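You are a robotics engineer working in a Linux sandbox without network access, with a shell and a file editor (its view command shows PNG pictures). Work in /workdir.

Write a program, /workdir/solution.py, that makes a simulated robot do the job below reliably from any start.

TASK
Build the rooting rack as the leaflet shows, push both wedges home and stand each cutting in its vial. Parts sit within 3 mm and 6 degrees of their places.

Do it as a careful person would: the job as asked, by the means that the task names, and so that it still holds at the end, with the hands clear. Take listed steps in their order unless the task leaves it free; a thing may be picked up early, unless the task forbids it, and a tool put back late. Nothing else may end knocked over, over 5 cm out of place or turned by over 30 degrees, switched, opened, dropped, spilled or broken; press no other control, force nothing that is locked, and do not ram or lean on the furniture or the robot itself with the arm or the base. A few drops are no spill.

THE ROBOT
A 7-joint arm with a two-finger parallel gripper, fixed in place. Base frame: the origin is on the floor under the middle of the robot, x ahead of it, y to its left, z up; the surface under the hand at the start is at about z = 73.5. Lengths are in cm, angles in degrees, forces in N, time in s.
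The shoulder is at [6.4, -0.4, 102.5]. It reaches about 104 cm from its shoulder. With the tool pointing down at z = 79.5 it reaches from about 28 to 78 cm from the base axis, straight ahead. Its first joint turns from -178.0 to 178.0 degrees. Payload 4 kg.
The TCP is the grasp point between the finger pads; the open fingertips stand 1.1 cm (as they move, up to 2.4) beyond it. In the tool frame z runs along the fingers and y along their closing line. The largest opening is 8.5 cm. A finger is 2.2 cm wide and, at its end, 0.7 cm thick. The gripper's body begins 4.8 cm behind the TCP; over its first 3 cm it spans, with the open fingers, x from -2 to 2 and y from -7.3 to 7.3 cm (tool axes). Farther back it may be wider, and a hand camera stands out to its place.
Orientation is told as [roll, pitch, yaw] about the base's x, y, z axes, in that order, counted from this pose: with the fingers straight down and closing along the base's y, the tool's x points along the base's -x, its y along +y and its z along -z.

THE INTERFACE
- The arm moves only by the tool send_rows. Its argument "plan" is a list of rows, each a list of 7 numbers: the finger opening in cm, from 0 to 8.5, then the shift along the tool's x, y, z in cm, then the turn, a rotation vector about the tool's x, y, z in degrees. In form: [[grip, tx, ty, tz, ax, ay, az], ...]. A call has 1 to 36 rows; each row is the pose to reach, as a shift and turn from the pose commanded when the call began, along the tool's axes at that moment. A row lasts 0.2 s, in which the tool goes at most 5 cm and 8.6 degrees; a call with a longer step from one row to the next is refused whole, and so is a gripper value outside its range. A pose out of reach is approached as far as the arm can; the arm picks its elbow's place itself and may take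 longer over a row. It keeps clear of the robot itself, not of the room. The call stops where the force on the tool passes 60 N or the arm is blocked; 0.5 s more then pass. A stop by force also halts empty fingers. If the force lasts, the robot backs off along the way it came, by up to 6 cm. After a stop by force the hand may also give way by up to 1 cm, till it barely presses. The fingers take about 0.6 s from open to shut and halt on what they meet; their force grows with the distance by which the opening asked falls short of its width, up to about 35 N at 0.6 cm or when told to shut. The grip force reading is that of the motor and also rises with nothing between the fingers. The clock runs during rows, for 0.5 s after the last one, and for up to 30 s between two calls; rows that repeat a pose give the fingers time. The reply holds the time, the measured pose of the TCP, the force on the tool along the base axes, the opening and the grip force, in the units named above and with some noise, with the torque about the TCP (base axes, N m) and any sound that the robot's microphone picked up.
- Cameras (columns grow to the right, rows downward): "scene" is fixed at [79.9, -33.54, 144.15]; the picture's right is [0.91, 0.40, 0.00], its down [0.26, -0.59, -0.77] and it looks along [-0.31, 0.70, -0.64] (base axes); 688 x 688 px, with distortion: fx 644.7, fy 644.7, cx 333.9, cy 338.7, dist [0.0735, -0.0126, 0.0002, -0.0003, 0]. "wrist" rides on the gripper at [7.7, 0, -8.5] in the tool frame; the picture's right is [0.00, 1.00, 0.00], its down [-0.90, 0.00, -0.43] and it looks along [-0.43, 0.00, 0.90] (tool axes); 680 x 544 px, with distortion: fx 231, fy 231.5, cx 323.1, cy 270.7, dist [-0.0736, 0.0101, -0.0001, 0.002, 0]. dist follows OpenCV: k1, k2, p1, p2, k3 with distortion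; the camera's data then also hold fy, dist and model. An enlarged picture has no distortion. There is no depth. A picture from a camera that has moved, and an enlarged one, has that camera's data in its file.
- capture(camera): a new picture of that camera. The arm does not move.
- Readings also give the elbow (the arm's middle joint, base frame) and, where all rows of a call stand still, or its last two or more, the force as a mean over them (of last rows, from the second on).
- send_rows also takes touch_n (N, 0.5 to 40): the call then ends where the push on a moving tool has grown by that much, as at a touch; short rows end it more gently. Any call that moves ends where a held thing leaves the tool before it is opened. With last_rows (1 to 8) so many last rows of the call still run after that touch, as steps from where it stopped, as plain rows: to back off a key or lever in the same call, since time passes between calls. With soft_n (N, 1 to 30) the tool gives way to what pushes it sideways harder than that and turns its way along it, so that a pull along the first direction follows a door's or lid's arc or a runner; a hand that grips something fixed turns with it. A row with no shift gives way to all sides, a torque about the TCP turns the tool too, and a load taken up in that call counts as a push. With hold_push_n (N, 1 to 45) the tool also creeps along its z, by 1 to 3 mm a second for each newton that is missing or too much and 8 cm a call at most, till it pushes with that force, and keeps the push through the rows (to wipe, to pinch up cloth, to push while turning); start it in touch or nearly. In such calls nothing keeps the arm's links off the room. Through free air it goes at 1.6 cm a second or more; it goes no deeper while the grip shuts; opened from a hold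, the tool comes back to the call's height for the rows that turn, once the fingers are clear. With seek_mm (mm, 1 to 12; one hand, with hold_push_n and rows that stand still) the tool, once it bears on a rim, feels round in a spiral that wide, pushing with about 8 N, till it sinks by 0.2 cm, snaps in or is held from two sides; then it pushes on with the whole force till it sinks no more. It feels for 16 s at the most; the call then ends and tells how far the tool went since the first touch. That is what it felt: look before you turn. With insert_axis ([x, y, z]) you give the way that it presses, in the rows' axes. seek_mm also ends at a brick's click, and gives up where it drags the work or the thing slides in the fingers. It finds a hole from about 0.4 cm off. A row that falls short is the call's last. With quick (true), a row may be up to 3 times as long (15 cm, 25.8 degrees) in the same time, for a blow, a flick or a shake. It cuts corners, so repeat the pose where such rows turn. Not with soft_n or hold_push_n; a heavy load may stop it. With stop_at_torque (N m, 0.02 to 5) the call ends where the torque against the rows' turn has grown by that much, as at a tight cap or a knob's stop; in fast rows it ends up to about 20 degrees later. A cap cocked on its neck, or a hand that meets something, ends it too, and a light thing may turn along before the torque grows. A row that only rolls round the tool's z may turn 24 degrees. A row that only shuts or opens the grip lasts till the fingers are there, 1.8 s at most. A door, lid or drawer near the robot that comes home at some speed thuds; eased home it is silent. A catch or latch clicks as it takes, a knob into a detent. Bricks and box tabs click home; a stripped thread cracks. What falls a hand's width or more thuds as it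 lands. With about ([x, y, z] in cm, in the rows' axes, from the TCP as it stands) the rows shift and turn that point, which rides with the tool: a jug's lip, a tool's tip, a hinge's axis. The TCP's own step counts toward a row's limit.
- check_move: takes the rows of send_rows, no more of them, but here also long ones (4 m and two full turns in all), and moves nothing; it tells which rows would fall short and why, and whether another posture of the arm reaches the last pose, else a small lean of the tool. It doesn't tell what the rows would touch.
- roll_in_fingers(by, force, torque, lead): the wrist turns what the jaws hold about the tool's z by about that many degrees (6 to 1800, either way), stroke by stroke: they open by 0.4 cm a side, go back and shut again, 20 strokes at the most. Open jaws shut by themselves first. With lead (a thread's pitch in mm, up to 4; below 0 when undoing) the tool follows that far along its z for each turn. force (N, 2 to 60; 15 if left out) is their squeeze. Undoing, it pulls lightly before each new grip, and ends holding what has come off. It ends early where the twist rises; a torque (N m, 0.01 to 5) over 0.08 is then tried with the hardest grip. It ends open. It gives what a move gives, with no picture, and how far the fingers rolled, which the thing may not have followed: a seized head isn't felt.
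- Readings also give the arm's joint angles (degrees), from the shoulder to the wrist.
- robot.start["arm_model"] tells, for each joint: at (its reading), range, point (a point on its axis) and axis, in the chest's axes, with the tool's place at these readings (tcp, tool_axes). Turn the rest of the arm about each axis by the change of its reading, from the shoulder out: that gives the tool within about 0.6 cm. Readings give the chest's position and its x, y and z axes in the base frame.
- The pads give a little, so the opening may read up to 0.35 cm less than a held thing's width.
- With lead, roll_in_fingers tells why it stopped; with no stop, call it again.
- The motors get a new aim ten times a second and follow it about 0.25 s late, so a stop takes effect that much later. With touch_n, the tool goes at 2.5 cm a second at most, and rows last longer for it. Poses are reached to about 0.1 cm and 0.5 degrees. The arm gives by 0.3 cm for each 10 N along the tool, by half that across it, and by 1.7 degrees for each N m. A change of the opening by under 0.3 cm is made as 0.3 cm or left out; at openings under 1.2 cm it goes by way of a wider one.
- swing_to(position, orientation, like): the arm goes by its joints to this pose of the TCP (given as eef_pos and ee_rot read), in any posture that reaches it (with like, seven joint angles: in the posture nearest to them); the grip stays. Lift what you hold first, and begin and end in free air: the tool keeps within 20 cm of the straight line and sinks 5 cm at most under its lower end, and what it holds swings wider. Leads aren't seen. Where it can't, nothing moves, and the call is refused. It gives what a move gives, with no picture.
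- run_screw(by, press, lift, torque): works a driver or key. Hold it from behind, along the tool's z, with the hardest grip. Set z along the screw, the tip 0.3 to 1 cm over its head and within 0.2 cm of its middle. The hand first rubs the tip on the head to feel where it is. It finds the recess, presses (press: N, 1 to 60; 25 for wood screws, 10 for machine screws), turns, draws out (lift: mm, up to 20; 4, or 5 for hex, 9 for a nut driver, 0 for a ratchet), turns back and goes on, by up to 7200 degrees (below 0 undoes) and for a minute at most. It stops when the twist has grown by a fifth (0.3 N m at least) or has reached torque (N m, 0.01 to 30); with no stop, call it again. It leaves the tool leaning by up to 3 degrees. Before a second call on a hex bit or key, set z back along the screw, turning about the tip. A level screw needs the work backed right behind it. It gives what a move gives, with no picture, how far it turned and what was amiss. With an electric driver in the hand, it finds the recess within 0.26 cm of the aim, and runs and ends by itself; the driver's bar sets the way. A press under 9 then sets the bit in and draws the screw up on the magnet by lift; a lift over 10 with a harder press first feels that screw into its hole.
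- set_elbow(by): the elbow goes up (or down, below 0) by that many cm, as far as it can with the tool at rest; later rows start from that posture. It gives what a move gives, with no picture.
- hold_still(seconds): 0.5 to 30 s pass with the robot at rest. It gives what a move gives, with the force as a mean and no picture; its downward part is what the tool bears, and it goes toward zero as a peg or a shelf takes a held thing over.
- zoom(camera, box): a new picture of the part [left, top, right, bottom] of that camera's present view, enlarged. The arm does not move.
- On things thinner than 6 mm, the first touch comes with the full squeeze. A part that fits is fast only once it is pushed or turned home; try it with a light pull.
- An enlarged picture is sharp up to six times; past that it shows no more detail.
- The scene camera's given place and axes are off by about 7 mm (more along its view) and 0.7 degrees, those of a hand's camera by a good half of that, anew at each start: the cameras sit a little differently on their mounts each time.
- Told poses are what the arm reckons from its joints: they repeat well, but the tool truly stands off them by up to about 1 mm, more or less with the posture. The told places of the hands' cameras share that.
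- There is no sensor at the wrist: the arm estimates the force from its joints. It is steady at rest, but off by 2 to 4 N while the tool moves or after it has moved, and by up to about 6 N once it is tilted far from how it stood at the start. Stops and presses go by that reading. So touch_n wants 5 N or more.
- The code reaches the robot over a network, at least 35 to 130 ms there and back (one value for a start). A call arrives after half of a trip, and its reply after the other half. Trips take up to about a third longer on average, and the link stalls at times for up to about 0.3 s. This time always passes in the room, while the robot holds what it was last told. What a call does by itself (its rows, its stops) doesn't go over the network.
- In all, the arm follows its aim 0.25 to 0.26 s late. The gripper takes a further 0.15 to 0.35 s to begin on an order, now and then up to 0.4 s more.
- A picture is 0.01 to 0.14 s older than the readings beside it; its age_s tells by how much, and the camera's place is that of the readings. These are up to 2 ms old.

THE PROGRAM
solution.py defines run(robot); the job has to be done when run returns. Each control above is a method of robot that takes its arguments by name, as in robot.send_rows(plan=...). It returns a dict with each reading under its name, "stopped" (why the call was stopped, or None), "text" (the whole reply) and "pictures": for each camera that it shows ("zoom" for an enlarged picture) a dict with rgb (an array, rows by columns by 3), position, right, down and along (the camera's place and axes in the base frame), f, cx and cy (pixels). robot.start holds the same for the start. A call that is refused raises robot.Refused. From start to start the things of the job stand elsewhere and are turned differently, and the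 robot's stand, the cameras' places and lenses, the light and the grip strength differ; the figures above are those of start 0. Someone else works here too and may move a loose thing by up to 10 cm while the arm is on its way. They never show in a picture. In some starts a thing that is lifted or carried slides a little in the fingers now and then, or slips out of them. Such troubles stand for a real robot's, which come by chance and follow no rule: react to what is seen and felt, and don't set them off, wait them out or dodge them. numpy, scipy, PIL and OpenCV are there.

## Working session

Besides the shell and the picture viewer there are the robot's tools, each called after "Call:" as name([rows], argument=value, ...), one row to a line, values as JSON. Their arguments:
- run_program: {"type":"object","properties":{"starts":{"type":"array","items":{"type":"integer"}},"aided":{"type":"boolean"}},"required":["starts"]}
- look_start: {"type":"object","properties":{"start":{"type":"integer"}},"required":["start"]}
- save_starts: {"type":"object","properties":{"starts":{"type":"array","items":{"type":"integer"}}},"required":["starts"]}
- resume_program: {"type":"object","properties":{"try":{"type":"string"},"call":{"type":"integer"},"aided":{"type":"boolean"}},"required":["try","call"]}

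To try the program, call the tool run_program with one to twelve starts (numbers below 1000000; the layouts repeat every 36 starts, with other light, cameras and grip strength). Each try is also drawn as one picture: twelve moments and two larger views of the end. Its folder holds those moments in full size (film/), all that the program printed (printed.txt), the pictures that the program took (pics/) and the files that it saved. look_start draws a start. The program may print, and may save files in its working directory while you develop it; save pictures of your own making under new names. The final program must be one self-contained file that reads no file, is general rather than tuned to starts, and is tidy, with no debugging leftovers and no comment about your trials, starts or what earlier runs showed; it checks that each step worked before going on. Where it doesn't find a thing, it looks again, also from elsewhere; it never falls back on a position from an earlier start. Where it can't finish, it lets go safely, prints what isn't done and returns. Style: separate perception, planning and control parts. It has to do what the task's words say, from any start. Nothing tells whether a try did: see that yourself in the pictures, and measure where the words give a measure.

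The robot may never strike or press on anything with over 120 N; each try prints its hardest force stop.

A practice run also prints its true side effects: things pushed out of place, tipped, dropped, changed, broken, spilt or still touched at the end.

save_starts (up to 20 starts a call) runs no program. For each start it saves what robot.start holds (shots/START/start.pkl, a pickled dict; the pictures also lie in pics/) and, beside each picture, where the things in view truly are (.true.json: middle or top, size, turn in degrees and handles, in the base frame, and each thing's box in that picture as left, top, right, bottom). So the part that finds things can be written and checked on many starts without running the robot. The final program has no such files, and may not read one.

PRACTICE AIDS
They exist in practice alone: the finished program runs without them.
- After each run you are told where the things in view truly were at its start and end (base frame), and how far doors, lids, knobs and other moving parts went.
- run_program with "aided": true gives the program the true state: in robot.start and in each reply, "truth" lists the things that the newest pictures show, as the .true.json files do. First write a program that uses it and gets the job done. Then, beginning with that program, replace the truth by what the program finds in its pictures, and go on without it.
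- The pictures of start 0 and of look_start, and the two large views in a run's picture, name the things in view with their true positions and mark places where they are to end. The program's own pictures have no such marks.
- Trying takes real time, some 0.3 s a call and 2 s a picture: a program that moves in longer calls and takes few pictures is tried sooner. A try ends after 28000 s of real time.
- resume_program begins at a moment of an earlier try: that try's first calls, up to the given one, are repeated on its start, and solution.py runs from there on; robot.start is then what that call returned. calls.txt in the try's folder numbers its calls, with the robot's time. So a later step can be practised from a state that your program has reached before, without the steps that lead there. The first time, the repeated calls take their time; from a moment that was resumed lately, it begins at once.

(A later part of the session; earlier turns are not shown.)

```bash
cd /workdir; cat src/40_control.py src/50_scout.py
```

```text
# ==================================================================================================
# Control
# ==================================================================================================

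class Setback(Exception):
    """A step did not work out; the job looks again and retries."""


class Hindered(Setback):
    """The hand could not get to where it was meant to go."""


class GiveUp(Exception):
    """The job cannot be finished."""


class Arm:
    """Moves the hand and takes pictures, all in the board frame."""

    def __init__(self, robot):
        self.robot, self.reading, self.opening = robot, robot.start, 8.5
        self.hold = None    # "firm" or "light" while something is carried
        self.mount_errors = {"wrist": np.eye(4), "scene": np.eye(4)}
        self.told_aim, self.readings = told_tool(robot.start), 1
        self.set_board(np.eye(4))

    def set_board(self, board):
        start = self.robot.start
        chest = rigid(np.transpose(start["chest axes"]), start["chest position"])
        self.board, self.kinematics = board, Kinematics(start["arm_model"], inv(board) @ chest)

    @property
    def tool(self):
        return inv(self.board) @ told_tool(self.reading)

    @property
    def aim(self):
        """The pose last commanded, from which the next rows count."""
        return inv(self.board) @ self.told_aim

    @property
    def joints(self):
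        return np.array(self.reading["joint angles"])

    @property
    def width(self):
        return self.reading["grip_width"]

    @property
    def feels_something(self):
        return self.width > 0.15 and self.reading["grasp_force"] > 0.35

    def locate(self, view):
        return view.locate(self.board, self.mount_errors[view.name])

    def view(self, picture, camera):
        return self.locate(View(picture, camera, self.reading))

    def look(self, camera="wrist"):
        return self.view(self.robot.capture(camera=camera)["pictures"][camera], camera)

    def zoom(self, view, points):
        """An enlarged picture of the part of the present view in which the points lie."""
        uv = np.clip(view.project(points), 0, view.size)
        low, high = uv.min(0), uv.max(0)
        half = np.clip((0.55 * (high - low) / view.size).max(), 0.085, 0.5) * view.size
        middle = np.clip((low + high) / 2, half, view.size - half)
        bounds = [int(edge) for edge in (*(middle - half), *(middle + half))]
        return self.view(self.robot.zoom(camera=view.name, box=bounds)["pictures"]["zoom"], view.name)

    def note(self, reading, expected, may_touch=False):
        """Takes in a reading; tells whether the move ended at a touch."""
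        self.reading, stopped = reading, reading["stopped"]
        lag = untwist(inv(expected) @ told_tool(reading))  # poses scatter, so the aim is averaged
        self.readings = 1 if norm(lag[:3]) > 0.2 or norm(lag[3:]) > 1 else min(self.readings + 1, 6)
        self.told_aim = expected @ twist(lag / self.readings)
        if self.hold == "firm" and not self.feels_something:
            raise Setback("it slipped out of the fingers")
        if self.hold and "left the tool" in str(stopped):
            raise Setback("it stirred in the fingers")
        if stopped and not may_touch:
            raise Hindered(f"the arm was {stopped}")
        return bool(stopped)

    def send(self, steps, **options):
        plan = [[float(self.opening), *map(float, step)] for step in steps]
        return self.note(self.robot.send_rows(plan=plan, **options),
                         self.told_aim @ twist(steps[-1]), "touch_n" in options or not np.any(steps))

    def trace(self, poses, stride=4.0, **options):
        """Takes the tool through closely spaced poses; tells whether it ended at a touch."""
        poses = list(poses)
        while poses:
            origin, steps = inv(self.aim), [np.zeros(6)]
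            while poses and len(steps) < 30 and norm(steps[-1][3:]) < 130:
                step = untwist(origin @ poses.pop(0))
                change = step - steps[-1]
                count = int(max(norm(change[:3]) / stride, norm(change[3:]) / 8.2)) + 1
                steps += list(np.linspace(steps[-1], step, count + 1)[1:])
            if self.send(steps[1:], **options):
                return True
        return False

    def glide(self, goal, stride=2.0, **options):
        """Moves in a straight line."""
        start = self.aim
        step = untwist(inv(start) @ goal)
        count = int(max(norm(step[:3]) / stride, norm(step[3:]) / 5)) + 1
        return self.trace([start @ twist(step * (k + 1) / count) for k in range(count)], **options)

    def grip(self, opening):
        self.opening, self.hold = opening, None
        self.send([np.zeros(6)] * 2)

    def grip_gently(self, width):
        """Shuts on a soft thing by one least step from just clear of it.

        Jaws that go on from a touch, or that are held well short of their aim, bite hard.
        """
        for clear in width + np.array([0.045] * 5 + [0.0, -0.08]):
            self.grip(width + 0.6)
            self.grip(clear + 0.045)
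            if self.width > clear:
                self.grip(self.opening - 0.27)
                if self.reading["grasp_force"] > 0.8:
                    return

    def swing(self, posture, splits=3):
        """Goes by the joints, in halves where the whole way is refused."""
        told = self.board @ self.kinematics.forward(posture[None])[0][0]
        angles = Rotation.from_matrix(told[:3, :3] @ FINGERS_DOWN).as_euler("xyz", degrees=True)
        try:
            self.note(self.robot.swing_to(position=told[:3, 3].tolist(), like=posture.tolist(),
                                          orientation=angles.tolist()), told)
        except self.robot.Refused:
            if np.abs(posture - self.joints).max() < 30 or not splits:
                self.trace(self.kinematics.forward(between(self.joints, posture))[0])
            else:
                self.swing((self.joints + posture) / 2, splits - 1)
                self.swing(posture, splits - 1)

    def travel(self, posture, points, solids):
        """Takes the arm to a posture, keeping the points (tool frame) clear of the solids."""
        route = plan_route(self.kinematics, self.joints, posture, points, solids)
        if route is None:
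            raise Hindered("no free way for the arm")
        for stage in route:
            change = np.abs(stage - self.joints)
            if change[[0, 2, 4, 6]].max() > 20:
                self.swing(stage)
            elif change.max() > 0.5:
                self.trace(self.kinematics.forward(between(self.joints, stage))[0])


# ==================================================================================================
# Perception with the arm's help: keeping track of the bench
# ==================================================================================================

# Where the hand stands, to which side of it the camera is, and how far the fingers lean.
SURVEY = [((20, -11, 22), 180, 12), ((-8, -11, 23), 180, 20), ((-39, -9, 22), 180, 5),
          ((-30, -8, 22), 90, -10), ((0, -5, 22), 90, -62), ((0, -8, 22), 90, -10),
          ((31, -8, 20), 90, -10), ((38, -9, 20), 0, 5), ((8, -11, 23), 0, 20), ((-22, -9, 22), 0, 12)]
UNSEEN_LEAFLET = box(span(50), (0, 40), (-1, 0)).moved(shift(0, 10, 0) @ LEAFLET_LEAN)


class Scout:
    """Takes pictures and brings the bench up to date with them."""

    def __init__(self, arm, bench):
        self.arm, self.bench, self.searches = arm, bench, 0
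        self.elusive = set()    # parts that seemed gone, and turned out not to be

    def tour(self, stops, solids):
        """Wrist views from those of the stops that the arm can get to."""
        arm, views = self.arm, []
        arm.grip(8.5)
        skin = hand_skin(arm.opening)
        for stop in stops if arm.joints[6] > 0 else stops[::-1]:
            with suppress(Hindered):
                arm.travel(lookout(arm.kinematics, leaning(*stop), skin, solids), skin, solids)
                views.append(arm.look())
        return views

    def get_bearings(self):
        """Locates the board and calibrates both cameras; gives the wrist views that did it."""
        arm = self.arm
        views = [arm.view(picture, camera) for camera, picture in arm.robot.start["pictures"].items()]
        for _ in range(3):
            arm.set_board(np.eye(4))
            arm.set_board(guess_board([arm.locate(view) for view in views]))
            afar = self.sight([shift(x, -7, 0)[:3, 3] + span(np.array([13, 12, 0]))
                               for x in (-24, 0, 24)], "scene")
            tour = self.tour(SURVEY, [BLANKET.swollen(2.0), UNSEEN_LEAFLET])
            board, _ = fit_pose(tour, LANDMARKS, np.eye(4), (1.2, 1.2, 0.4, 0, 0, 1.2))
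            arm.set_board(arm.board @ board)
            board, mount, support = calibrate([arm.locate(view) for view in tour])
            if support > 0.6:
                arm.set_board(arm.board @ board)
                arm.mount_errors.update(wrist=mount, scene=scene_mount([*map(arm.locate, afar)]))
                return [*map(arm.locate, tour)]
            views += [*tour, afar[0]]
        raise GiveUp("the work board was not found")

    def survey(self):
        """Finds board, leaflet and parts; gives the order of the cuttings on the leaflet."""
        bench, views = self.bench, self.get_bearings()
        bench.reference = board_colour(views)
        bench.leaflet, _ = find_leaflet(views, bench.reference)
        self.find_lost(views)
        for distance in (0, 4, -4):
            order = read_leaflet(views, bench.leaflet)
            if order:
                return order
            x, y, _ = bench.leaflet[:3, 3]
            views += self.tour([((x + distance, y - 12, 17), 90, -55)], bench.obstacles())
        raise GiveUp("the leaflet could not be read")

    def find_lost(self, views):
        """Looks in the views for every part whose whereabouts are unknown."""
        bench = self.bench
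        finder = Finder(views, bench.reference, bench.hiders())
        finder.discount("glass", moved(LEAFLET.solids, bench.leaflet))
        for part in bench.parts:
            finder.discount(part.kind.colours[0][0], part.solids)
        behind_leaflet = box(span(22), (-1, 40), (-2, 30)).moved(
            frame(bench.leaflet[:3, 3], Z, bench.leaflet[:3, 0]))
        for part in bench.lost():
            hiders = bench.hiders()
            solids = [behind_leaflet, *OFF_TABLE, *hiders,
                      *(solid for other in bench.parts for solid in other.solids)]
            pose, sure = best_fit([finder.find(part.kind, solids, hiders),
                                   *(finder.near(part.kind, hint, hiders) for hint in part.hints)])
            if sure > 0.25:
                part.pose, part.evidence = pose, 0.02
                finder.discount(part.kind.colours[0][0], part.solids)
                if part.hints and gap(pose, part.hints[0])[0] < 0.6:
                    self.elusive.add(part)

    def review(self, views, parts):
        """Checks that loose parts still show where they were; tells whether all do."""
        for part in parts:
            if colour_share(views, part, self.bench.reference, self.bench.hiders(part)) < 0.1:
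                part.lose()
        return all(part.pose is not None for part in parts)

    def search(self):
        """Looks over the whole table again, each time from other places."""
        self.searches += 1
        aside = 3 * heading(137 * self.searches) + self.searches % 3 * Z
        views = self.tour([(place + aside, side, lean) for place, side, lean in SURVEY if lean > -45],
                          self.bench.obstacles())
        self.review(views, self.bench.known())
        self.find_lost(views)

    def sight(self, regions, camera="wrist"):
        """A wide view, and an enlarged one of each set of points."""
        wide = self.arm.look(camera)
        return [wide, *(self.arm.zoom(wide, points) for points in regions)]

    def check_around(self, view, part):
        """Makes sure that nothing near the hand has been moved, maybe into its way."""
        near = [other for other in self.bench.known() if other not in {part, *self.elusive}
                and norm((other.points.mean(0) - self.arm.tool[:3, 3])[:2]) < 20]
        if not self.review([view], near):
            raise Setback("something close by is not where it was")

    def bears_out(self, views, part, pose, support):
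        """Whether edges and colour agree, as far as they are in view, that the part is there."""
        if part in self.elusive:
            return not support < 0.22
        share = colour_share(views, Part(part.kind, pose), self.bench.reference, self.bench.hiders(part))
        return not (support < 0.33 or share < 0.1)

    def confirm(self, part):
        """Takes a close look at a loose part and corrects its pose; gives the wide view."""
        views, hiders = self.sight([part.points]), self.bench.hiders(part)
        pose, support = best_fit(settle_pose(views, part.kind, part.pose, reach, yaw, hiders)
                                 for reach, yaw in ((0.3, 4), (0.1, 1), (1.0, 12)))
        if part.kind is VIALS and abs(pose[2, 2]) < 0.5:
            part.evidence += right_way_round(views[-1], pose, hiders)
            if part.evidence < 0:
                pose, part.evidence = pose @ END_FOR_END, -part.evidence
        distance, angle = gap(pose, part.pose)
        if not self.bears_out(views, part, pose, support):
            part.lose()
            raise Setback(f"the {part.kind.name} is not where it was")
        part.pose = pose
        if distance > 1.0 or angle > 15:
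            raise Setback(f"the {part.kind.name} lies otherwise than it seemed")
        return views[0]

    def in_hand(self, views, move):
        """How the tool stands to the part between its fingers; None if that cannot be made out."""
        tool, part = self.arm.tool, move.part
        flattened = tool @ np.diag([1, self.arm.width / move.width if part.kind.is_soft else 1, 1, 1])
        pose, support = held_pose(views, part.kind.shape, flattened @ inv(move.grasp),
                                  tool @ shift(1.3 * Z), self.bench.hiders(part))
        if support < (0.15 if part in self.elusive else 0.26):
            return None
        return twist(untwist(inv(pose) @ flattened))

    def follow_rack(self, views, about, load):
        """Corrects the pose of the rack, which stands loose, if it has clearly shifted."""
        bench = self.bench
        by, support = best_fit(
            fit_pose(views, bench.rack_top(), np.eye(4), (reach, reach, 0, 0, 0, yaw),
                     bench.hiders() + load, about) for reach, yaw in ((0.15, 0.4), (0.8, 3)))
        distance, angle = gap(about, by @ about)
        if support > 0.35 and (distance > 0.2 or angle > 0.5):
            bench.move_rack(by)

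    def at_rack(self, seat, part, pose):
        """Views of a part at a seat from both cameras, each trued to the rack as it shows there."""
        bench, middle = self.bench, self.bench.base @ seat.pose
        load = [solid.swollen(0.1) for solid in moved(part.kind.shape.opaque, pose)]
        regions = [apply(middle, mouth + span(np.full(3, 3.5))) for mouth in seat.mouths]
        views = self.sight(regions) + self.sight(regions, "scene")[1:]
        self.follow_rack(views, middle, load)
        for view in views:
            across = frame(middle[:3, 3], np.mean(regions, (0, 1)) - view.eye, view.camera[:3, 0])
            seen, support = fit_pose([view], bench.rack_top(), np.eye(4), (0.1, 0.1, 0, 0, 0, 0),
                                     bench.hiders() + load, across)
            if support > 0.35:
                view.camera = inv(seen) @ view.camera
        return views

    def check_seated(self, seat, part, place):
        """Measures a part that should be at a place on the base."""
        bench = self.bench
        views = self.at_rack(seat, part, bench.base @ place)
        spread = np.array([0.08, 0.08, 0.08, 0.6, 0.6, 0.6 if part.kind.turns else 0])

        def fit(pose, scale, **search):
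            return fit_pose(views, part.kind.shape, pose, scale * spread, bench.hiders(part), **search)

        fits = [fit(bench.base @ place, scale, trust=100) for scale in (1, 7)]
        if part.kind is SLATES:  # it can come to rest on an end of its slot
            fits.append(fit(fit(bench.base @ place, 7, trust=5, guesses=400)[0], 1, trust=100))
        part.pose, support = best_fit(fits)
        if not self.bears_out(views, part, part.pose, support):
            part.lose()
        if part.pose is None or not seat.takes(bench.base, part.pose):
            raise Setback(f"the {part.kind.name} does not sit in its place")
```

```bash
cd /workdir; cat src/32_paths.py src/34_transfers.py
```

```text
def clearance(points, solids, most=2.0):
    """For each set of points, its least distance from the solids, up to a cap."""
    least = np.full(len(points), most)
    owner, points = np.repeat(np.arange(len(points)), points.shape[1]), points.reshape(-1, 3)
    low, high = points.min(0), points.max(0)
    for solid in solids:
        centre, reach = solid.pose[:3, 3], np.abs(solid.pose[:3, :3]) @ solid.half + most
        if (centre + reach > low).all() and (centre - reach < high).all():
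            near = np.flatnonzero(points[:, 2] < centre[2] + reach[2])
            for axis in (0, 1):
                near = near[np.abs(points[near, axis] - centre[axis]) < reach[axis]]
            np.minimum.at(least, owner[near], solid.distance(points[near]))
    return least


def carried(poses, points):
    """The points, given in the tool frame, at each of the tool's poses."""
    return points @ poses[:, :3, :3].transpose(0, 2, 1) + poses[:, None, :3, 3]


def arm_clearance(kinematics, q, solids):
    """How far forearm and wrist stay from the solids."""
    poses, joints, _ = kinematics.forward(q)
    wrist = joints[:, 5, None]
    ends = np.stack([joints[:, 3], poses[:, :3, 3] - 22 * poses[:, :3, 2]], 1)
    spine = np.hstack([wrist + share * (ends - wrist) for share in (0, 0.3, 0.6, 1)])
    return clearance(spine, solids, 8.0) - 5.5


def between(*postures):
    """Closely spaced postures along straight lines in joint space."""
    legs = [np.linspace(a, b, int(np.abs((b - a) * (2, 2, 1, 2, 1, 1, 1)).max() / 6) + 2)[1:]
            for a, b in zip(postures, postures[1:])]
    return np.vstack(legs)


def waypoints(kinematics, ends):
    """Postures that a route may pass: its ends, the same raised, and some strewn in between."""
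    random, poses, found = np.random.default_rng(0), kinematics.forward(ends)[0], [ends]
    inward = unit((kinematics.shoulder - poses[:, :3, 3]) * (1, 1, 0))
    for rise in (2, 4, 7, 11, 16, 22):
        raised = shift(rise * Z) @ poses
        above, reached = kinematics.follow(raised, found[-1])
        raised[~reached, :3, 3] += 0.4 * rise * inward[~reached]
        found.append(kinematics.follow(raised, above)[0])
    strewn = (ends[0] + random.random((60, 1)) * (ends[1] - ends[0]) + (0, -20, 0, 5, 0, 0, 0)
              + random.normal(size=(60, 7)) * (10, 12, 0, 12, 15, 15, 15))
    return np.vstack([*found, strewn[kinematics.allowed(strewn)]])


def plan_route(kinematics, start, goal, points, solids):
    """Postures to pass from start to goal that keep the points (tool frame) clear; or None."""
    ends = kinematics.forward(np.array([start, goal]))[0]
    tight = clearance(carried(ends, points), solids, 3.0) - 0.2
    if tight[1] < -0.2:
        return None

    def clear(postures):
        tools = kinematics.forward(postures)[0]
        away = norm(tools[:, None, :3, 3] - ends[:, :3, 3], axis=2)
        needed = np.minimum(2.8, (tight + 0.15 * np.maximum(0, away - 3)).min(1))
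        return ((clearance(carried(tools, points), solids, 3.0) >= needed)
                & (arm_clearance(kinematics, postures, solids) > 0))

    nodes = waypoints(kinematics, np.array([start, goal]))
    nodes = np.vstack([nodes[:2], nodes[2:][clear(nodes[2:])]])
    lengths = 15 + norm((nodes - nodes[:, None]) * (2, 2, 1, 1.5, 0.7, 0.7, 0.4), axis=2)
    passable = lru_cache(None)(lambda a, b: clear(between(nodes[a], nodes[b])).all())
    while True:
        toward_goal, path = dijkstra(lengths, indices=1, return_predecessors=True)[1], [0]
        if toward_goal[0] < 0:
            return None
        while path[-1] != 1:
            path.append(toward_goal[path[-1]])
        blocked = next((leg for leg in zip(path, path[1:]) if not passable(*leg)), None)
        if blocked is None:
            return nodes[path[1:]]
        lengths[blocked] = lengths[blocked[::-1]] = np.inf


def leaning(position, side, lean):
    """A tool pose with the camera towards the given bearing and the fingers leaning away from it."""
    return frame(position, -Z - np.tan(np.radians(lean)) * heading(side), heading(side))


def lookout(kinematics, tool, points, solids):
    """The posture that comes nearest to a tool pose, raised where something tall stands."""
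    goals = np.array([shift(rise * Z) @ tool for rise in range(0, 20, 2)])
    q = np.clip(kinematics.solve(goals)[0], kinematics.low, kinematics.high)
    q = kinematics.follow(goals, q)[0]
    return q[np.argmax(clearance(carried(kinematics.forward(q)[0], points), solids, 3.0))]


# ==================================================================================================
# Planning: grasps and transfers
# ==================================================================================================

PLAY = 1.2          # by so much the fingers open wider than a part
LOCKED = 3.0        # the width across a cheek and the head of a wedge that is home
REGRASP = 8.0       # the cost of putting a part down and taking it up again


@lru_cache(maxsize=None)
def hand_sweep(width):
    """The room that the hand takes up, open and shut on a part of this width."""
    shut = hand_skin(width)
    return np.vstack([hand_skin(width + PLAY), shut[shut[:, 2] > -3]]) if width else shut


@lru_cache(maxsize=None)
def grasps_of(kind):
    """The tool poses in the part's frame that fit round it, with their widths and costs."""
    grasps = []
    for pinch in kind.pinches:
        first = unit(np.cross(pinch.across, Z if pinch.across[2] == 0 else X))
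        tools, costs = [], []
        for angle, side, (rank, depth) in itertools.product(
                range(0, 360, 10), (1, -1), enumerate(pinch.depths)):
            z = turn(pinch.across, angle)[:3, :3] @ first
            tools.append(frame(pinch.centre + (depth - fingertip(pinch.width)) * z, z,
                               side * np.cross(pinch.across, z)))
            costs.append(pinch.cost + 0.5 * rank)
        skin = hand_sweep(pinch.width)
        pads = (skin[:, 2] > -1.5) & (np.abs(skin[:, 1]) < pinch.width / 2 + 0.2)
        room = clearance(carried(np.array(tools), skin[~pads]), kind.shape.solids, 0.3)
        grasps += [(tool, pinch.width, cost)
                   for tool, cost, free in zip(tools, costs, room > 0.12) if free]
    return tuple(map(np.array, zip(*grasps)))


@dataclass
class Transfer:
    """A way of taking a part to a goal."""
    part: Part
    grasp: np.ndarray       # the tool in the part's frame
    width: float
    goal: np.ndarray
    pick: np.ndarray        # the arm's postures at either end
    place: np.ndarray
    cost: float
    seat: Seat = None       # None for a move that only puts the part somewhere else


@dataclass
class Nudge:
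    """A way of pushing a part that cannot be gripped where it lies, with the fingers shut."""
    part: Part
    tool: np.ndarray        # where the push starts, in the part's frame
    posture: np.ndarray
    stroke: np.ndarray      # how the tool moves from there
    goal: np.ndarray        # roughly where that takes the part


def hover_height(tools, width):
    """How far over each tool pose the hand is clear of everything loose."""
    tips = np.array([(x, 0, fingertip(width)) for x in span(1.1)])
    return np.maximum(4.0, ABOVE_VIALS - carried(tools, tips)[..., 2].min(1))


class Planner:
    """Chooses grasps, and the moves that have to come first where a part cannot go directly."""

    def __init__(self, arm, bench):
        self.arm, self.bench = arm, bench
        self.shunned = []   # tool poses at which the hand has been hindered

    @property
    def kinematics(self):
        return self.arm.kinematics

    def stations(self, tools, widths, without, entry=None):
        """The posture for each tool pose and what it costs; infinite where the hand cannot be.

        With an entry the pose is one of letting go: the hand comes that way and draws back.
        """
        postures, costs = np.zeros((len(tools), 7)), np.full(len(tools), np.inf)
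        tilt = np.degrees(np.arccos(np.clip(-tools[:, 2, 2], -1, 1)))
        mishaps = sum(((np.abs(tools - pose) < (0.25, 0.25, 0.25, 1.5)).all((1, 2))
                       for pose in self.shunned), np.zeros(len(tools)))
        usable = (tilt < 82) & (np.abs(tools[:, 2, 1]) < (0.3 if entry is None else 1)) & (mishaps < 3)
        solids = self.bench.solids(*without)
        for width in set(widths):
            at, skin = np.flatnonzero(usable & (widths == width)), hand_sweep(width)
            room = np.ones(len(at))
            ways = [(0 * Z, 0)] + ([] if entry is None else [(entry / 2, 0), (entry, 0), (0 * Z, 3)])
            for offset, back in ways:
                if len(at):
                    poses = shift(offset) @ tools[at] @ shift(0, 0, -back)
                    room = np.minimum(room, self.room(poses, skin, without))
                    at, room = at[room > 0.2], room[room > 0.2]
            if not len(at):
                continue
            postures[at], valid = self.kinematics.solve(tools[at])
            above = tools[at].copy()
            above[:, :3, 3] += (hover_height(above, width)[:, None] * Z if entry is None
                                else entry + 3 * Z)
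            q, reached = self.kinematics.follow(above, postures[at], 6, tolerance=1.0 if entry is None else 0.1)
            valid &= (reached & (np.abs(q - postures[at]).max(1) < 40)
                      & (arm_clearance(self.kinematics, postures[at], solids) > 0.5))
            cost = (4 * (1 - room) ** 2 + (tilt[at] / 50) ** 2 + (tilt[at] / 70) ** 10 + 2 * mishaps[at]
                    + self.kinematics.strain(postures[at]) + self.kinematics.strain(q))
            costs[at] = np.where(valid, cost, np.inf)
        return postures, costs

    def room(self, tools, skin, without):
        """The hand's clearance; the ground and the rack are better known than the rest."""
        points, bench = carried(tools, skin), self.bench
        return np.min([np.interp(clearance(points, bench.GROUND, 0.4), (0, 0.2, 0.4), (0, 0.2, 1)),
                       2.5 * clearance(points, bench.rack(*without), 0.4),
                       clearance(points, bench.clutter(*without), 1.0)], 0)

    def transfers(self, part, goals, entry, ignored=()):
        """The ways of taking a part to one of the goals with a single grasp, best first."""
        grasps, widths, costs = grasps_of(part.kind)
        without = part, *ignored
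        strays = [solid for other in self.bench.loose() if other not in without
                  for solid in other.solids]
        goals = goals[clearance(carried(goals, part.kind.shape.skin), strays) > 0.5]
        picks, pick_costs = self.stations(part.pose @ grasps, widths, without)
        ranked = [k for k in np.argsort(costs + pick_costs) if np.isfinite(pick_costs[k])]
        found = []
        while ranked and len(goals):
            if found and min(t.cost for t in found) < (costs + pick_costs)[ranked[0]] + 1.5:
                break
            batch, ranked = np.split(ranked, [max(8, 500 // len(goals))])
            k, j = np.array(list(itertools.product(batch, range(len(goals))))).T
            places, place_costs = self.stations(goals[j] @ grasps[k], widths[k], without, entry)
            total = (costs + pick_costs)[k] + place_costs + np.abs(places - picks[k]).max(1) / 200
            found += [Transfer(part, grasps[k[i]], widths[k[i]], goals[j[i]], picks[k[i]], places[i],
                               total[i]) for i in np.flatnonzero(np.isfinite(total))]
            ranked = list(ranked)
        return sorted(found, key=lambda transfer: transfer.cost)

    def free_spots(self, part, rest):
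        """Poses for setting a part down on the board, well away from the work still to come."""
        places = ground_grid((-40, 40), (-20, 4), 0, 2.0).reshape(-1, 3)
        centred = shift(-apply(rest, part.kind.shape.skin.mean(0)) * (1, 1, 0)) @ rest
        things = [s for s in self.bench.solids(part) if s not in self.bench.GROUND]
        needed = [*BASE.solids, *(solid for other in self.bench.loose(CHEEKS, SLATES, RAILS, WEDGES, VIALS)
                                  if other is not part for solid in other.solids)]
        merit = (0.5 * np.minimum(distance_from(needed, places + Z), 10)
                 - 0.3 * np.abs(norm((places - self.kinematics.shoulder)[:, :2], axis=1) - 50).clip(10))
        spots = []
        for yaw in range(0, 360, 30):
            poses = np.array([shift(place) @ turn(Z, yaw) @ centred for place in places])
            points = carried(poses, part.kind.shape.skin[::3])
            room = clearance(points, things, 4.0)
            inside = box(BOARD_X, BOARD_Y, span(99)).distance(points).max(1) < -1.0
            score = np.where(inside & (room > 0.8), merit + room, -np.inf)
            for _ in range(2):
                best = np.argmax(score)
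                if np.isfinite(score[best]):
                    spots.append(poses[best])
                score[norm(places - places[best], axis=1) < 8] = -np.inf
        return np.array(spots).reshape(-1, 4, 4)

    def aside(self, part, depth=1):
        """A transfer that gets a part out of the way, or first one that hinders this."""
        rest = max(part.kind.rests, key=lambda rest: rest[2, :3] @ part.pose[2, :3])
        spots = self.free_spots(part, rest)
        return (next(iter(self.transfers(part, spots, Z)), None)
                or (self.clearing(part, spots, Z, depth - 1) if depth else None))

    def clearing(self, part, goals, entry, depth=1):
        """A transfer that takes away something loose that is in the way."""
        ends = np.array([part.points.mean(0), goals[0, :3, 3]])
        near = sorted(((distance_from(other.solids, ends).min(), k, other) for k, other in enumerate(
            self.bench.known(VIALS, WEDGES, *CUTTINGS.values())) if other is not part))
        suspects = [other for distance, _, other in near if distance < 14][:4]
        if not suspects or not self.transfers(part, goals, entry, suspects):
            return None
        for count in range(1, len(suspects) + 1):
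            for group in itertools.combinations(suspects, count):
                if self.transfers(part, goals, entry, group):
                    move = next(filter(None, (self.aside(other, depth) for other in group)), None)
                    if move:
                        return move
        return None

    def staging(self, part, goals, entry):
        """The first of the transfers that take a part to a goal by way of putting it down."""
        grasps, widths, costs = grasps_of(part.kind)

        def costs_at(poses, entry=None):
            return np.array([self.stations(pose @ grasps, widths, [part], entry)[1] for pose in poses])

        at_start = costs_at([part.pose])
        spots = np.concatenate([self.free_spots(part, rest) for rest in part.kind.rests])
        if np.isinf(at_start).all() or not len(spots):
            return None
        at_spot, onward = costs_at(spots), costs_at(goals, entry).min(0)
        for _ in range(3):  # what remains to do from each spot, and with each grasp
            remains = (at_spot + costs + onward).min(1)
            onward = np.minimum(onward, (at_spot + REGRASP + remains[:, None]).min(0))
        total = (at_start + costs + at_spot).min(1) + remains
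        return next((move for k in np.argsort(total) if total[k] < np.inf
                     for move in self.transfers(part, spots[[k]], Z)), None)

    def pressing(self, seat, part):
        """The tool pose and posture in which the fingers hold a wedge's head against its cheek."""
        tools = np.array([
            self.bench.base @ seat.pose @ frame((-0.7, 0, 0.95 + 0.6 * abs(lean)), lean * Y - Z, side * Y)
            @ shift(0, 0, -fingertip(LOCKED)) for lean in np.linspace(-0.6, 0.6, 9) for side in (1, -1)])
        postures, costs = self.stations(tools, np.full(len(tools), LOCKED + 2), [part])
        best = np.argmin(costs + np.abs(postures - self.arm.joints).max(1) / 400)
        return (tools[best], postures[best]) if costs[best] < np.inf else None

    def pushers(self, part, middle, way):
        """Poses of the shut hand just behind a part that is to be pushed one way."""
        poses, backs = [], np.arange(0.8, 4, 0.2)
        outward = unit((middle - self.kinematics.shoulder) * (1, 1, 0))
        for side, lean in itertools.product(range(0, 360, 90), (0, 0.15, 0.4)):
            tip = frame(middle + 0.4 * Z, lean * outward - Z, heading(bearing(way) + side))
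            tools = np.array([shift(-back * way) @ tip @ shift(0, 0, -fingertip(0)) for back in backs])
            clear = clearance(carried(tools, hand_skin(0)), part.solids) > 0.14
            poses += [tools[np.argmax(clear)]] if clear.any() else []
        return np.array(poses).reshape(-1, 4, 4)

    def nudging(self, part):
        """A push that gets a part to where the fingers fit round it."""
        shape, (grasps, widths, costs) = part.kind.shape, grasps_of(part.kind)
        body = part.solids[0].pose[:3, 3]
        things = [solid for solid in self.bench.solids(part) if solid not in self.bench.GROUND]
        along = bearing(apply(part.pose, np.ptp(shape.skin, axis=0) ** 4) - part.pose[:3, 3])
        best = np.inf, None
        for angle, distance in itertools.product(range(0, 360, 30), (2.0, 3.5, 5.0)):
            way = heading(along + angle)
            path = np.array([shift(d * way) @ part.pose for d in np.linspace(0, distance, 6)])
            room = clearance(carried(path, shape.skin), things)
            jam = max(0, min(room[0], 0) - room.min())
            tools = self.pushers(part, body, way)
            if jam > 0.8 or not len(tools):
                continue
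            postures, start_costs = self.stations(tools, np.zeros(len(tools)), [part])
            stroke = (distance + 0.3) * way
            cost = start_costs + self.stations(shift(stroke) @ tools, np.zeros(len(tools)), [part])[1]
            k = np.argmin(cost)
            cost = cost[k] + 0.3 * distance + 6 * jam + abs(np.sin(np.radians(angle)))
            if cost < best[0]:
                cost += (costs + self.stations(path[-1] @ grasps, widths, [part])[1]).min()
            if cost < best[0]:
                best = cost, Nudge(part, inv(part.pose) @ tools[k], postures[k], stroke, path[-1])
        return best[1]

    def next_move(self, seat):
        """The next transfer towards filling the seat; None if there is none."""
        parts, goals = self.bench.known(seat.kind), seat.goals(self.bench.base)
        parts.sort(key=lambda part: norm(part.pose[:3, 3] - goals[0, :3, 3]))
        for part in parts:
            for move in self.transfers(part, goals, seat.entry):
                return replace(move, seat=seat)
        for helper in (self.clearing, self.staging):
            for part in parts:
                move = helper(part, goals, seat.entry)
                if move:
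                    return move
        return next(filter(None, (self.nudging(part) for part in parts if part.kind is not VIALS)), None)

    def onward(self, move, goals=None, drop=0.0):
        """The best way on with the grasp that the hand has; None if there is none."""
        if goals is None:
            goals = move.seat.goals(self.bench.base) if move.seat else move.goal[None]
        tools, entry = shift(drop * Z) @ goals @ move.grasp, move.seat.entry if move.seat else Z
        places, costs = self.stations(tools, np.full(len(goals), move.width), [move.part], entry)
        best = np.argmin(costs + np.abs(places - self.arm.joints).max(1) / 100)
        return replace(move, goal=goals[best], place=places[best]) if costs[best] < np.inf else None

    def retreat(self, move):
        """A way of putting down the part in the hand; at a pinch, back where it was taken up."""
        back = replace(move, seat=None, goal=move.part.hints[0], place=move.pick)
        spots = np.concatenate([self.free_spots(move.part, rest) for rest in move.part.kind.rests])
        ways = (self.onward(back, spots, drop) for drop in (0, 0.8, 1.6) if len(spots))
        return next(filter(None, ways), back)
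```

```bash
cd /workdir; cat src/10_kit.py src/12_kinds.py
```

```text
# ==================================================================================================
# The kit and the hand
# ==================================================================================================

BOARD_HEIGHT = 74.4                    # over the floor, roughly; it is measured at the start
BOARD_X, BOARD_Y, TABLE_Z = (-44, 44), (-23.5, 9), -0.9
BASE_TOP, RAIL_SEAT, RAIL_TOP, SOCKET_FLOOR = 2.0, 8.0, 9.0, 0.8
MORTISE_X, SOCKETS_X, SLOT_Y = 13.8, (-9.6, -3.2, 3.2, 9.6), -3.5
VIAL_RADIUS, VIAL_LENGTH = 1.4, 11.0
RINGS = list(itertools.product((-31.0, -23.5), (-7.5, -16.0)))
TUBES = list(itertools.product((23.5, 32.0), (-7.5, -16.0)))
CHEEK_RESTS = (shift(-22.5, 1.5, 1.36), shift(22.5, 1.5, 1.36))
SLATE_REST, RAIL_REST = shift(-33.5, 2.5, 0.4), shift(0, -17.5, 1.2)


def pierced_top(half_width, z):
    """The top edges that the base and the rail share: outline, mortises and round holes."""
    return np.vstack([rectangle(span(17), span(half_width), z, 2.0)]
                     + [rectangle((x - 0.64, x + 0.64), span(1.64), z) for x in span(MORTISE_X)]
                     + [circle(1.46, z, x, count=10) for x in SOCKETS_X])


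def mirrored(half_profile):
    return [(0, y, z) for y, z in half_profile] + [(0, -y, z) for y, z in half_profile[::-1]]


BASE = Shape(np.vstack([pierced_top(4.5, BASE_TOP),
                        rectangle(span(4.54), (SLOT_Y - 0.29, SLOT_Y + 0.29), BASE_TOP)]),
             [box(span(17), span(4.5), (0, BASE_TOP))])
FIXTURES = Shape(
    np.vstack([circle(r, 1.2, x, y, 8) for x, y in RINGS for r in (1.48, 2.0)]
              + [circle(r, 5.4, x, y, 8) for x, y in TUBES for r in (1.1, 1.7)]),
    [post(2.0, (0, 1.2), x, y) for x, y in RINGS] + [post(1.7, (0, 5.4), x, y) for x, y in TUBES]
    + [box((x - 1.7, x + 1.7), (-1.3, 4.3), (0, 1.2)) for x in span(22.5)]
    + [box((-39.05, -27.95), (1.3, 3.7), (0, 1.2))]
    + [box((x - 0.5, x + 0.5), (-20.7, -14.3), (0, 1.2)) for x in span(6.4)])

# A cheek's origin is amid its lower shoulders, a cutting's under its collar, the others' underneath.
CHEEK = Shape(
    np.vstack([prism(mirrored([(2.67, 0.03), (2.67, 5.97)]), 0.57 * X, 0.9),
               prism(mirrored([(1.6, -1), (1.6, 0)]), 0.6 * X, 0.6),
               prism(mirrored([(1.6, 6), (1.6, 8.6)]), 0.6 * X, 0.6),
               prism(mirrored([(0.64, 7), (0.64, 7.86)]), 0.6 * X, 0.6),
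               rectangle(span(0.45), span(1.45), 8.75, 0.6)]),
    [box(span(0.6), span(2.7), (0, 6)), box(span(0.6), span(1.6), (-1.15, 8.75))],
    opaque=[box(span(0.58), span(2.68), (0.02, 5.98)), box(span(0.6), span(1.6), (-1, 8.6))])
SLATE = Shape(block(span(4.5), 0.25, (0, 4), 0.9), [box(span(4.5), span(0.25), (0, 4))])
RAIL = Shape(np.vstack([pierced_top(2.5, 1.0), rectangle(span(17), span(2.5), 0.0, 2.0)]),
             [box(span(17), span(2.5), (0, 1))])
WEDGE_HEAD = box((-2.2, -0.4), span(0.6), (0, 2))
WEDGE = Shape(
    np.vstack([block((-2.18, -0.42), 0.58, (0.02, 1.98)), block((-0.4, 2.0), 0.6, (0, 0.8)),
               outline(np.array(mirrored([(0.4, 0.2), (0.4, 0.6)])) + 2.2 * X, 0.6)]),
    [WEDGE_HEAD, box(span(2.2), span(0.6), (0, 0.8))],
    opaque=[WEDGE_HEAD.swollen(-0.02), box((-0.5, 2.0), span(0.6), (0, 0.8)),
            box((1.9, 2.2), span(0.4), (0.2, 0.6))])
VIAL = Shape(np.vstack([circle(1.4, VIAL_LENGTH), circle(1.14, VIAL_LENGTH), circle(1.13, 0.5)]),
             [post(VIAL_RADIUS, (0, VIAL_LENGTH))],
             [(VIAL_RADIUS, 0.2, VIAL_LENGTH), (1.13, 0.5, VIAL_LENGTH)], [])
VIAL_ENDS = Shape(np.vstack([VIAL.edges, circle(1.2, 0), circle(1.4, 0.2)]), VIAL.solids, [], [])
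END_FOR_END = shift(VIAL_LENGTH * Z) @ turn(X, 180)
CORK = [post(1.45, (0, 1.3)), post(1.35, (1.2, 1.4)), post(1.05, (-0.9, 0))]
STEM = post(0.2, (-5, 5.2))
LEAF_FAN = [box(span(2.2), span(0.7), (3.2, 6.0)), box(span(1.2), span(0.7), (6.0, 7.9))]
CUTTING = Shape(
    np.vstack([circle(r, z) for r, z in ((1.35, 1.4), (1.45, 1.3), (1.45, 0), (0.93, -1))]),
    [*CORK, STEM, *LEAF_FAN],
    [(1.45, 0, 1.3), (1.05, -0.88, 0), (0.2, -4.8, -1), (0.2, 1.4, 3.0)], [*CORK, STEM])
LEAFLET = Shape(rectangle(span(21), (0, 29.7), 0.0, 2.5), [box(span(21), (-0.5, 29.7), (-0.8, 0))])
LEAFLET_LEAN = shift(0, 0, -0.3) @ turn(X, 60)

PAD_LENGTH = 3.75
FINGERS_DOWN = np.diag([-1.0, 1.0, -1.0])   # the tool's axes at zero roll, pitch and yaw


def fingertip(opening):
    """How far the fingertips stand beyond the TCP; the fingers swing on links."""
    return np.sqrt(5.715 ** 2 - (opening / 2 - 0.52) ** 2) - 3.28


def link(a, b, half_width, half_thickness):
    a, b = np.array(a, float), np.array(b, float)
    return Solid(frame((a + b) / 2, b - a, X), (half_width, half_thickness, norm(b - a) / 2 + 0.5))


@lru_cache(maxsize=None)
def hand_solids(opening):
    """The hand in the tool frame, pads first."""
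    tip, half = fingertip(opening), opening / 2
    crank = np.interp(opening, (0, 4, 8.5), (5.7, 6.3, 6.3)), -6.3 - 0.29 * opening
    finger = [box(span(1.1), (half, half + 0.7), (tip - PAD_LENGTH, tip)),
              box(span(0.75), (half + 0.7, half + 1.35), (tip - 4.2, tip - 0.65)),
              box(span(1.4), (half + 0.15, half + 2.5), (tip - 5.6, tip - 3.9)),
              link((0, half + 2.5, tip - 5), (0, *crank), 1.7, 0.65),
              link((0, half + 0.75, tip - 4.6), (0, 1.27, -7.9), 1.95, 0.6),
              link((0, 3.5, -8.6), (0, *crank), 0.6, 0.8)]
    return [part.moved(turn(Z, side)) for part in finger for side in (0, 180)] + [
        box(span(1.5), span(2.6), (-7, -4.8)), box(span(1.5), span(4.2), (-10.2, -6.8)),
        post(3.8, (-24, -10.1)), box((-5.7, -3.4), span(1.4), (-12.5, -8.2)),
        box((3.5, 8), span(4.8), (-17.7, -13.9)), box((3.5, 7), span(0.7), (-13.3, -10.2)),
        box((6.2, 9.9), span(1.4), (-11.7, -8.1))]


@lru_cache(maxsize=None)
def hand_skin(opening):
    return np.vstack([solid.skin(0.6 if k < 4 else 1.5)
                      for k, solid in enumerate(hand_solids(opening))])


@dataclass
class Pinch:
    """A place on a part where two opposite faces can be gripped."""
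    centre: tuple
    across: np.ndarray
    width: float
    depths: tuple       # how far past the centre the fingertips may reach, best first
    cost: float = 0.0


@dataclass(eq=False)
class Kind:
    """A sort of part: its shape, its colours, how it comes to rest and where it can be held."""
    name: str
    shape: Shape
    colours: list       # (colour, the solids of that colour)
    rests: list         # poses on level ground, up to a shift and a turn about the vertical
    pinches: list
    turns: int = 1      # so many turns about its own z axis look alike; 0 for any
    slack: tuple = 0, 0  # how far it strays from such a rest: height, tilt
    is_soft: bool = False


def lying(axis, angle, height):
    return shift(0, 0, height) @ turn(axis, angle)


def all_round(z, width, depths, cost=0.0):
    return [Pinch((0, 0, z), heading(angle), width, depths, cost) for angle in range(0, 180, 15)]


CHEEKS = Kind("cheek", CHEEK, [("wood", CHEEK.solids)], [lying(Y, 90, 0.6)],
              [Pinch((0, 0, 6.4), X, 1.2, (1.2,)), Pinch((0, 0, 7.8), Y, 3.2, (1.3, 0.5), 1.0),
               Pinch((0, 0, 5.0), Y, 5.4, (1.0, 0.3, -0.2), 1.5)], 2)
SLATES = Kind("slate", SLATE, [("slate", [SLATE.solids[0].swollen(0.2)])],
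              [lying(X, -90, 0.25), lying(X, 90, 0.25)],
              [Pinch((x, 0, 3.0), Y, 0.5, (1.1,), 0.3 * abs(x)) for x in (0, -2, 2)])
RAILS = Kind("top rail", RAIL, [("wood", RAIL.solids)], [np.eye(4)],
             [Pinch((x, 0, 0.5), Y, 5.0, (0.9, 0.3), 0.4 * abs(x)) for x in (0, -2, 2)], 2)
WEDGES = Kind("wedge", WEDGE, [("walnut", WEDGE.solids)],
              [np.eye(4), lying(X, 90, 0.6), lying(X, -90, 0.6), lying(Y, -90, 2.2)],
              [Pinch((-1.75, 0, 1.2), Y, 1.2, (0.8, 0.4, 0.0)),
               *(Pinch((x, 0, 0.6), Y, 1.2, (0.3, 0.0), 2.0) for x in (-1, 0, 1, 1.8)),
               Pinch((0, 0, 0.7), X, 4.4, (0.35, 0.0), 3.0),
               Pinch((-1.3, 0, 1), Z, 2.0, (0.2, -0.42), 2.0),
               Pinch((-1.0, 0, 1), Z, 2.0, (0.2, -0.2), 2.0)])
VIALS = Kind("vial", VIAL, [("glass", VIAL.solids)], [np.eye(4), lying(X, 90, VIAL_RADIUS)],
             all_round(9.8, 2.8, (1.1, 0.5)) + all_round(6.5, 2.8, (1.0, 0.5), 2.0), 0)
CUTTINGS = {
    colour: Kind(f"{colour} cutting", CUTTING, [(colour, LEAF_FAN), ("wood", CORK)],
                 [lying(X, 96, 1.55)],
                 all_round(1.3, 2.9, (0.7, 0.4))
                 + [Pinch((x, 0, 0.2), Z, 2.45, (-0.35,), 3.0 + abs(x)) for x in (0, -0.5, 0.5)],
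                 0, (0.15, 8), True)
    for colour in ("purple", "green", "red", "yellow")}


@dataclass(eq=False)
class Part:
    kind: Kind
    pose: np.ndarray = None     # None while its whereabouts are unknown
    fitted: bool = False        # whether it is in its place in the rack
    hints: tuple = ()           # poses near which it may be, while it is lost
    evidence: float = 0.0       # how much speaks for it lying this way round and not the other

    def lose(self):
        self.pose, self.hints = None, (self.pose,)

    @property
    def solids(self):
        return [] if self.pose is None else moved(self.kind.shape.solids, self.pose)

    @property
    def hiders(self):
        return [] if self.pose is None else moved(self.kind.shape.opaque, self.pose)

    @property
    def points(self):
        return apply(self.pose, self.kind.shape.skin)


@dataclass
class Seat:
    """A place in the rack."""
    name: str
    kind: Kind
    pose: np.ndarray
    entry: np.ndarray           # from where the part is let go back to where it starts to go in
    mouths: list                # the points to watch as it goes in, in the part's frame
    short: tuple = 0, 0, 0      # from its place to where it is let go, if it is pressed home after
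    part: Part = None           # the part that sits in it

    def poses(self, base):
        count = self.kind.turns or 24
        return np.array([base @ self.pose @ turn(Z, 360 * k / count) for k in range(count)])

    def goals(self, base):
        return self.poses(base @ shift(self.short))

    def miss(self, base, pose):
        """How far the middle of a part at this pose is from its place, and how far it is turned."""
        middle = self.kind.shape.skin.mean(0) * Z
        distance = norm(apply(pose, middle) - apply(base @ self.pose, middle))
        if self.kind.turns:
            return distance, min(gap(goal, pose)[1] for goal in self.poses(base))
        return distance, angle_between(pose[:3, 2], Z)

    def takes(self, base, pose):
        distance, angle = self.miss(base, pose)
        return distance < 0.35 + 1.35 * norm(self.short) and angle < 6


def rack_seats(leaf_order):
    """The rack's places in the leaflet's order."""
    sides = (("left", -1), ("right", 1))
    return [
        *(Seat(f"{name} cheek", CHEEKS, shift(side * MORTISE_X, 0, BASE_TOP), 1.15 * Z, [2 * Z])
          for name, side in sides),
        Seat("slate", SLATES, shift(0, SLOT_Y, SOCKET_FLOOR), (BASE_TOP - SOCKET_FLOOR) * Z, [2 * Z]),
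        Seat("top rail", RAILS, shift(0, 0, RAIL_SEAT), 2.75 * Z,
             [x * X + 2 * Z for x in span(MORTISE_X)]),
        *(Seat(f"{name} wedge", WEDGES, shift(side * 14.0, 0, RAIL_TOP) @ turn(Z, 90 + 90 * side),
               0.9 * side * X, [-X], 1.7 * side * X) for name, side in sides),
        *(Seat(f"vial {k + 1}", VIALS, shift(x, 0, SOCKET_FLOOR), (RAIL_TOP - SOCKET_FLOOR) * Z,
               [11 * Z]) for k, x in enumerate(SOCKETS_X)),
        *(Seat(f"{colour} cutting", CUTTINGS[colour], shift(x, 0, SOCKET_FLOOR + VIAL_LENGTH),
               4.8 * Z, [Z]) for colour, x in zip(leaf_order, SOCKETS_X))]


ABOVE_VIALS = 12.5  # the height at which the hand passes over everything loose
BLANKET = box(span(70), (-70, 32), (-5, ABOVE_VIALS - 2.8))
OFF_TABLE = [box(span(70), (-60, -26.2), span(30)), box((52, 70), span(60), span(30)),
             box((-70, -52), span(60), span(30))]


class Bench:
    """What is known of the things on the table."""

    GROUND = [box(BOARD_X, BOARD_Y, (-3, 0)), box(span(70), (-25, 70), (-5, TABLE_Z))]
    FENCE = [box(span(5), (-30, 70), (-5, 90)).moved(shift(x, 0, 0)) for x in span(74)]

    def __init__(self):
        self.base, self.leaflet, self.reference = np.eye(4), None, None
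        self.parts = [*(Part(CHEEKS, rest) for rest in CHEEK_RESTS), Part(SLATES, SLATE_REST),
                      Part(RAILS, RAIL_REST), *map(Part, [WEDGES] * 2 + [VIALS] * 4),
                      *map(Part, CUTTINGS.values())]

    def loose(self, *kinds):
        return [part for part in self.parts if not part.fitted and (not kinds or part.kind in kinds)]

    def known(self, *kinds):
        return [part for part in self.loose(*kinds) if part.pose is not None]

    def fitted(self, *kinds):
        return [part for part in self.parts if part.fitted and (not kinds or part.kind in kinds)]

    def lost(self):
        """The parts to look for, the plainest to see first."""
        return sorted((part for part in self.parts if part.pose is None),
                      key=lambda part: (part.kind is VIALS, part.kind is WEDGES))

    def accept(self, seat, part):
        part.pose = min(seat.poses(self.base), key=lambda pose: gap(pose, part.pose)[1])
        part.fitted, seat.part = True, part

    def rack(self, *without):
        return [*moved(BASE.solids, self.base),
                *(solid for part in self.fitted() if part not in without for solid in part.solids)]

    def rack_top(self):
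        """The parts into which the next part goes, as one shape."""
        pieces = [(part.kind.shape, part.pose) for part in self.fitted(CHEEKS, RAILS, VIALS)]
        pieces += [] if self.fitted(RAILS) else [(BASE, self.base)]
        return Shape(np.vstack([apply(pose, shape.edges) for shape, pose in pieces]),
                     [solid for shape, pose in pieces for solid in moved(shape.opaque, pose)])

    def move_rack(self, by):
        self.base = by @ self.base
        for part in self.fitted():
            part.pose = by @ part.pose

    def clutter(self, *without):
        """Everything else that stands about; glass, which topples, gets a wider berth."""
        return [*self.FENCE, *FIXTURES.solids, *moved(LEAFLET.solids, self.leaflet),
                *(solid.swollen(0.4 * (part.kind is VIALS)) for part in self.loose()
                  if part not in without for solid in part.solids)]

    def solids(self, *without):
        return [*self.GROUND, *self.rack(*without), *self.clutter(*without)]

    def obstacles(self, *without):
        """What a travelling hand avoids; loose things may have been moved to anywhere."""
        return [BLANKET, *self.solids(*without)]

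    def hiders(self, *without):
        return [*moved(BASE.solids, self.base), *FIXTURES.solids,
                *(solid for part in self.parts if part not in without for solid in part.hiders)]
```

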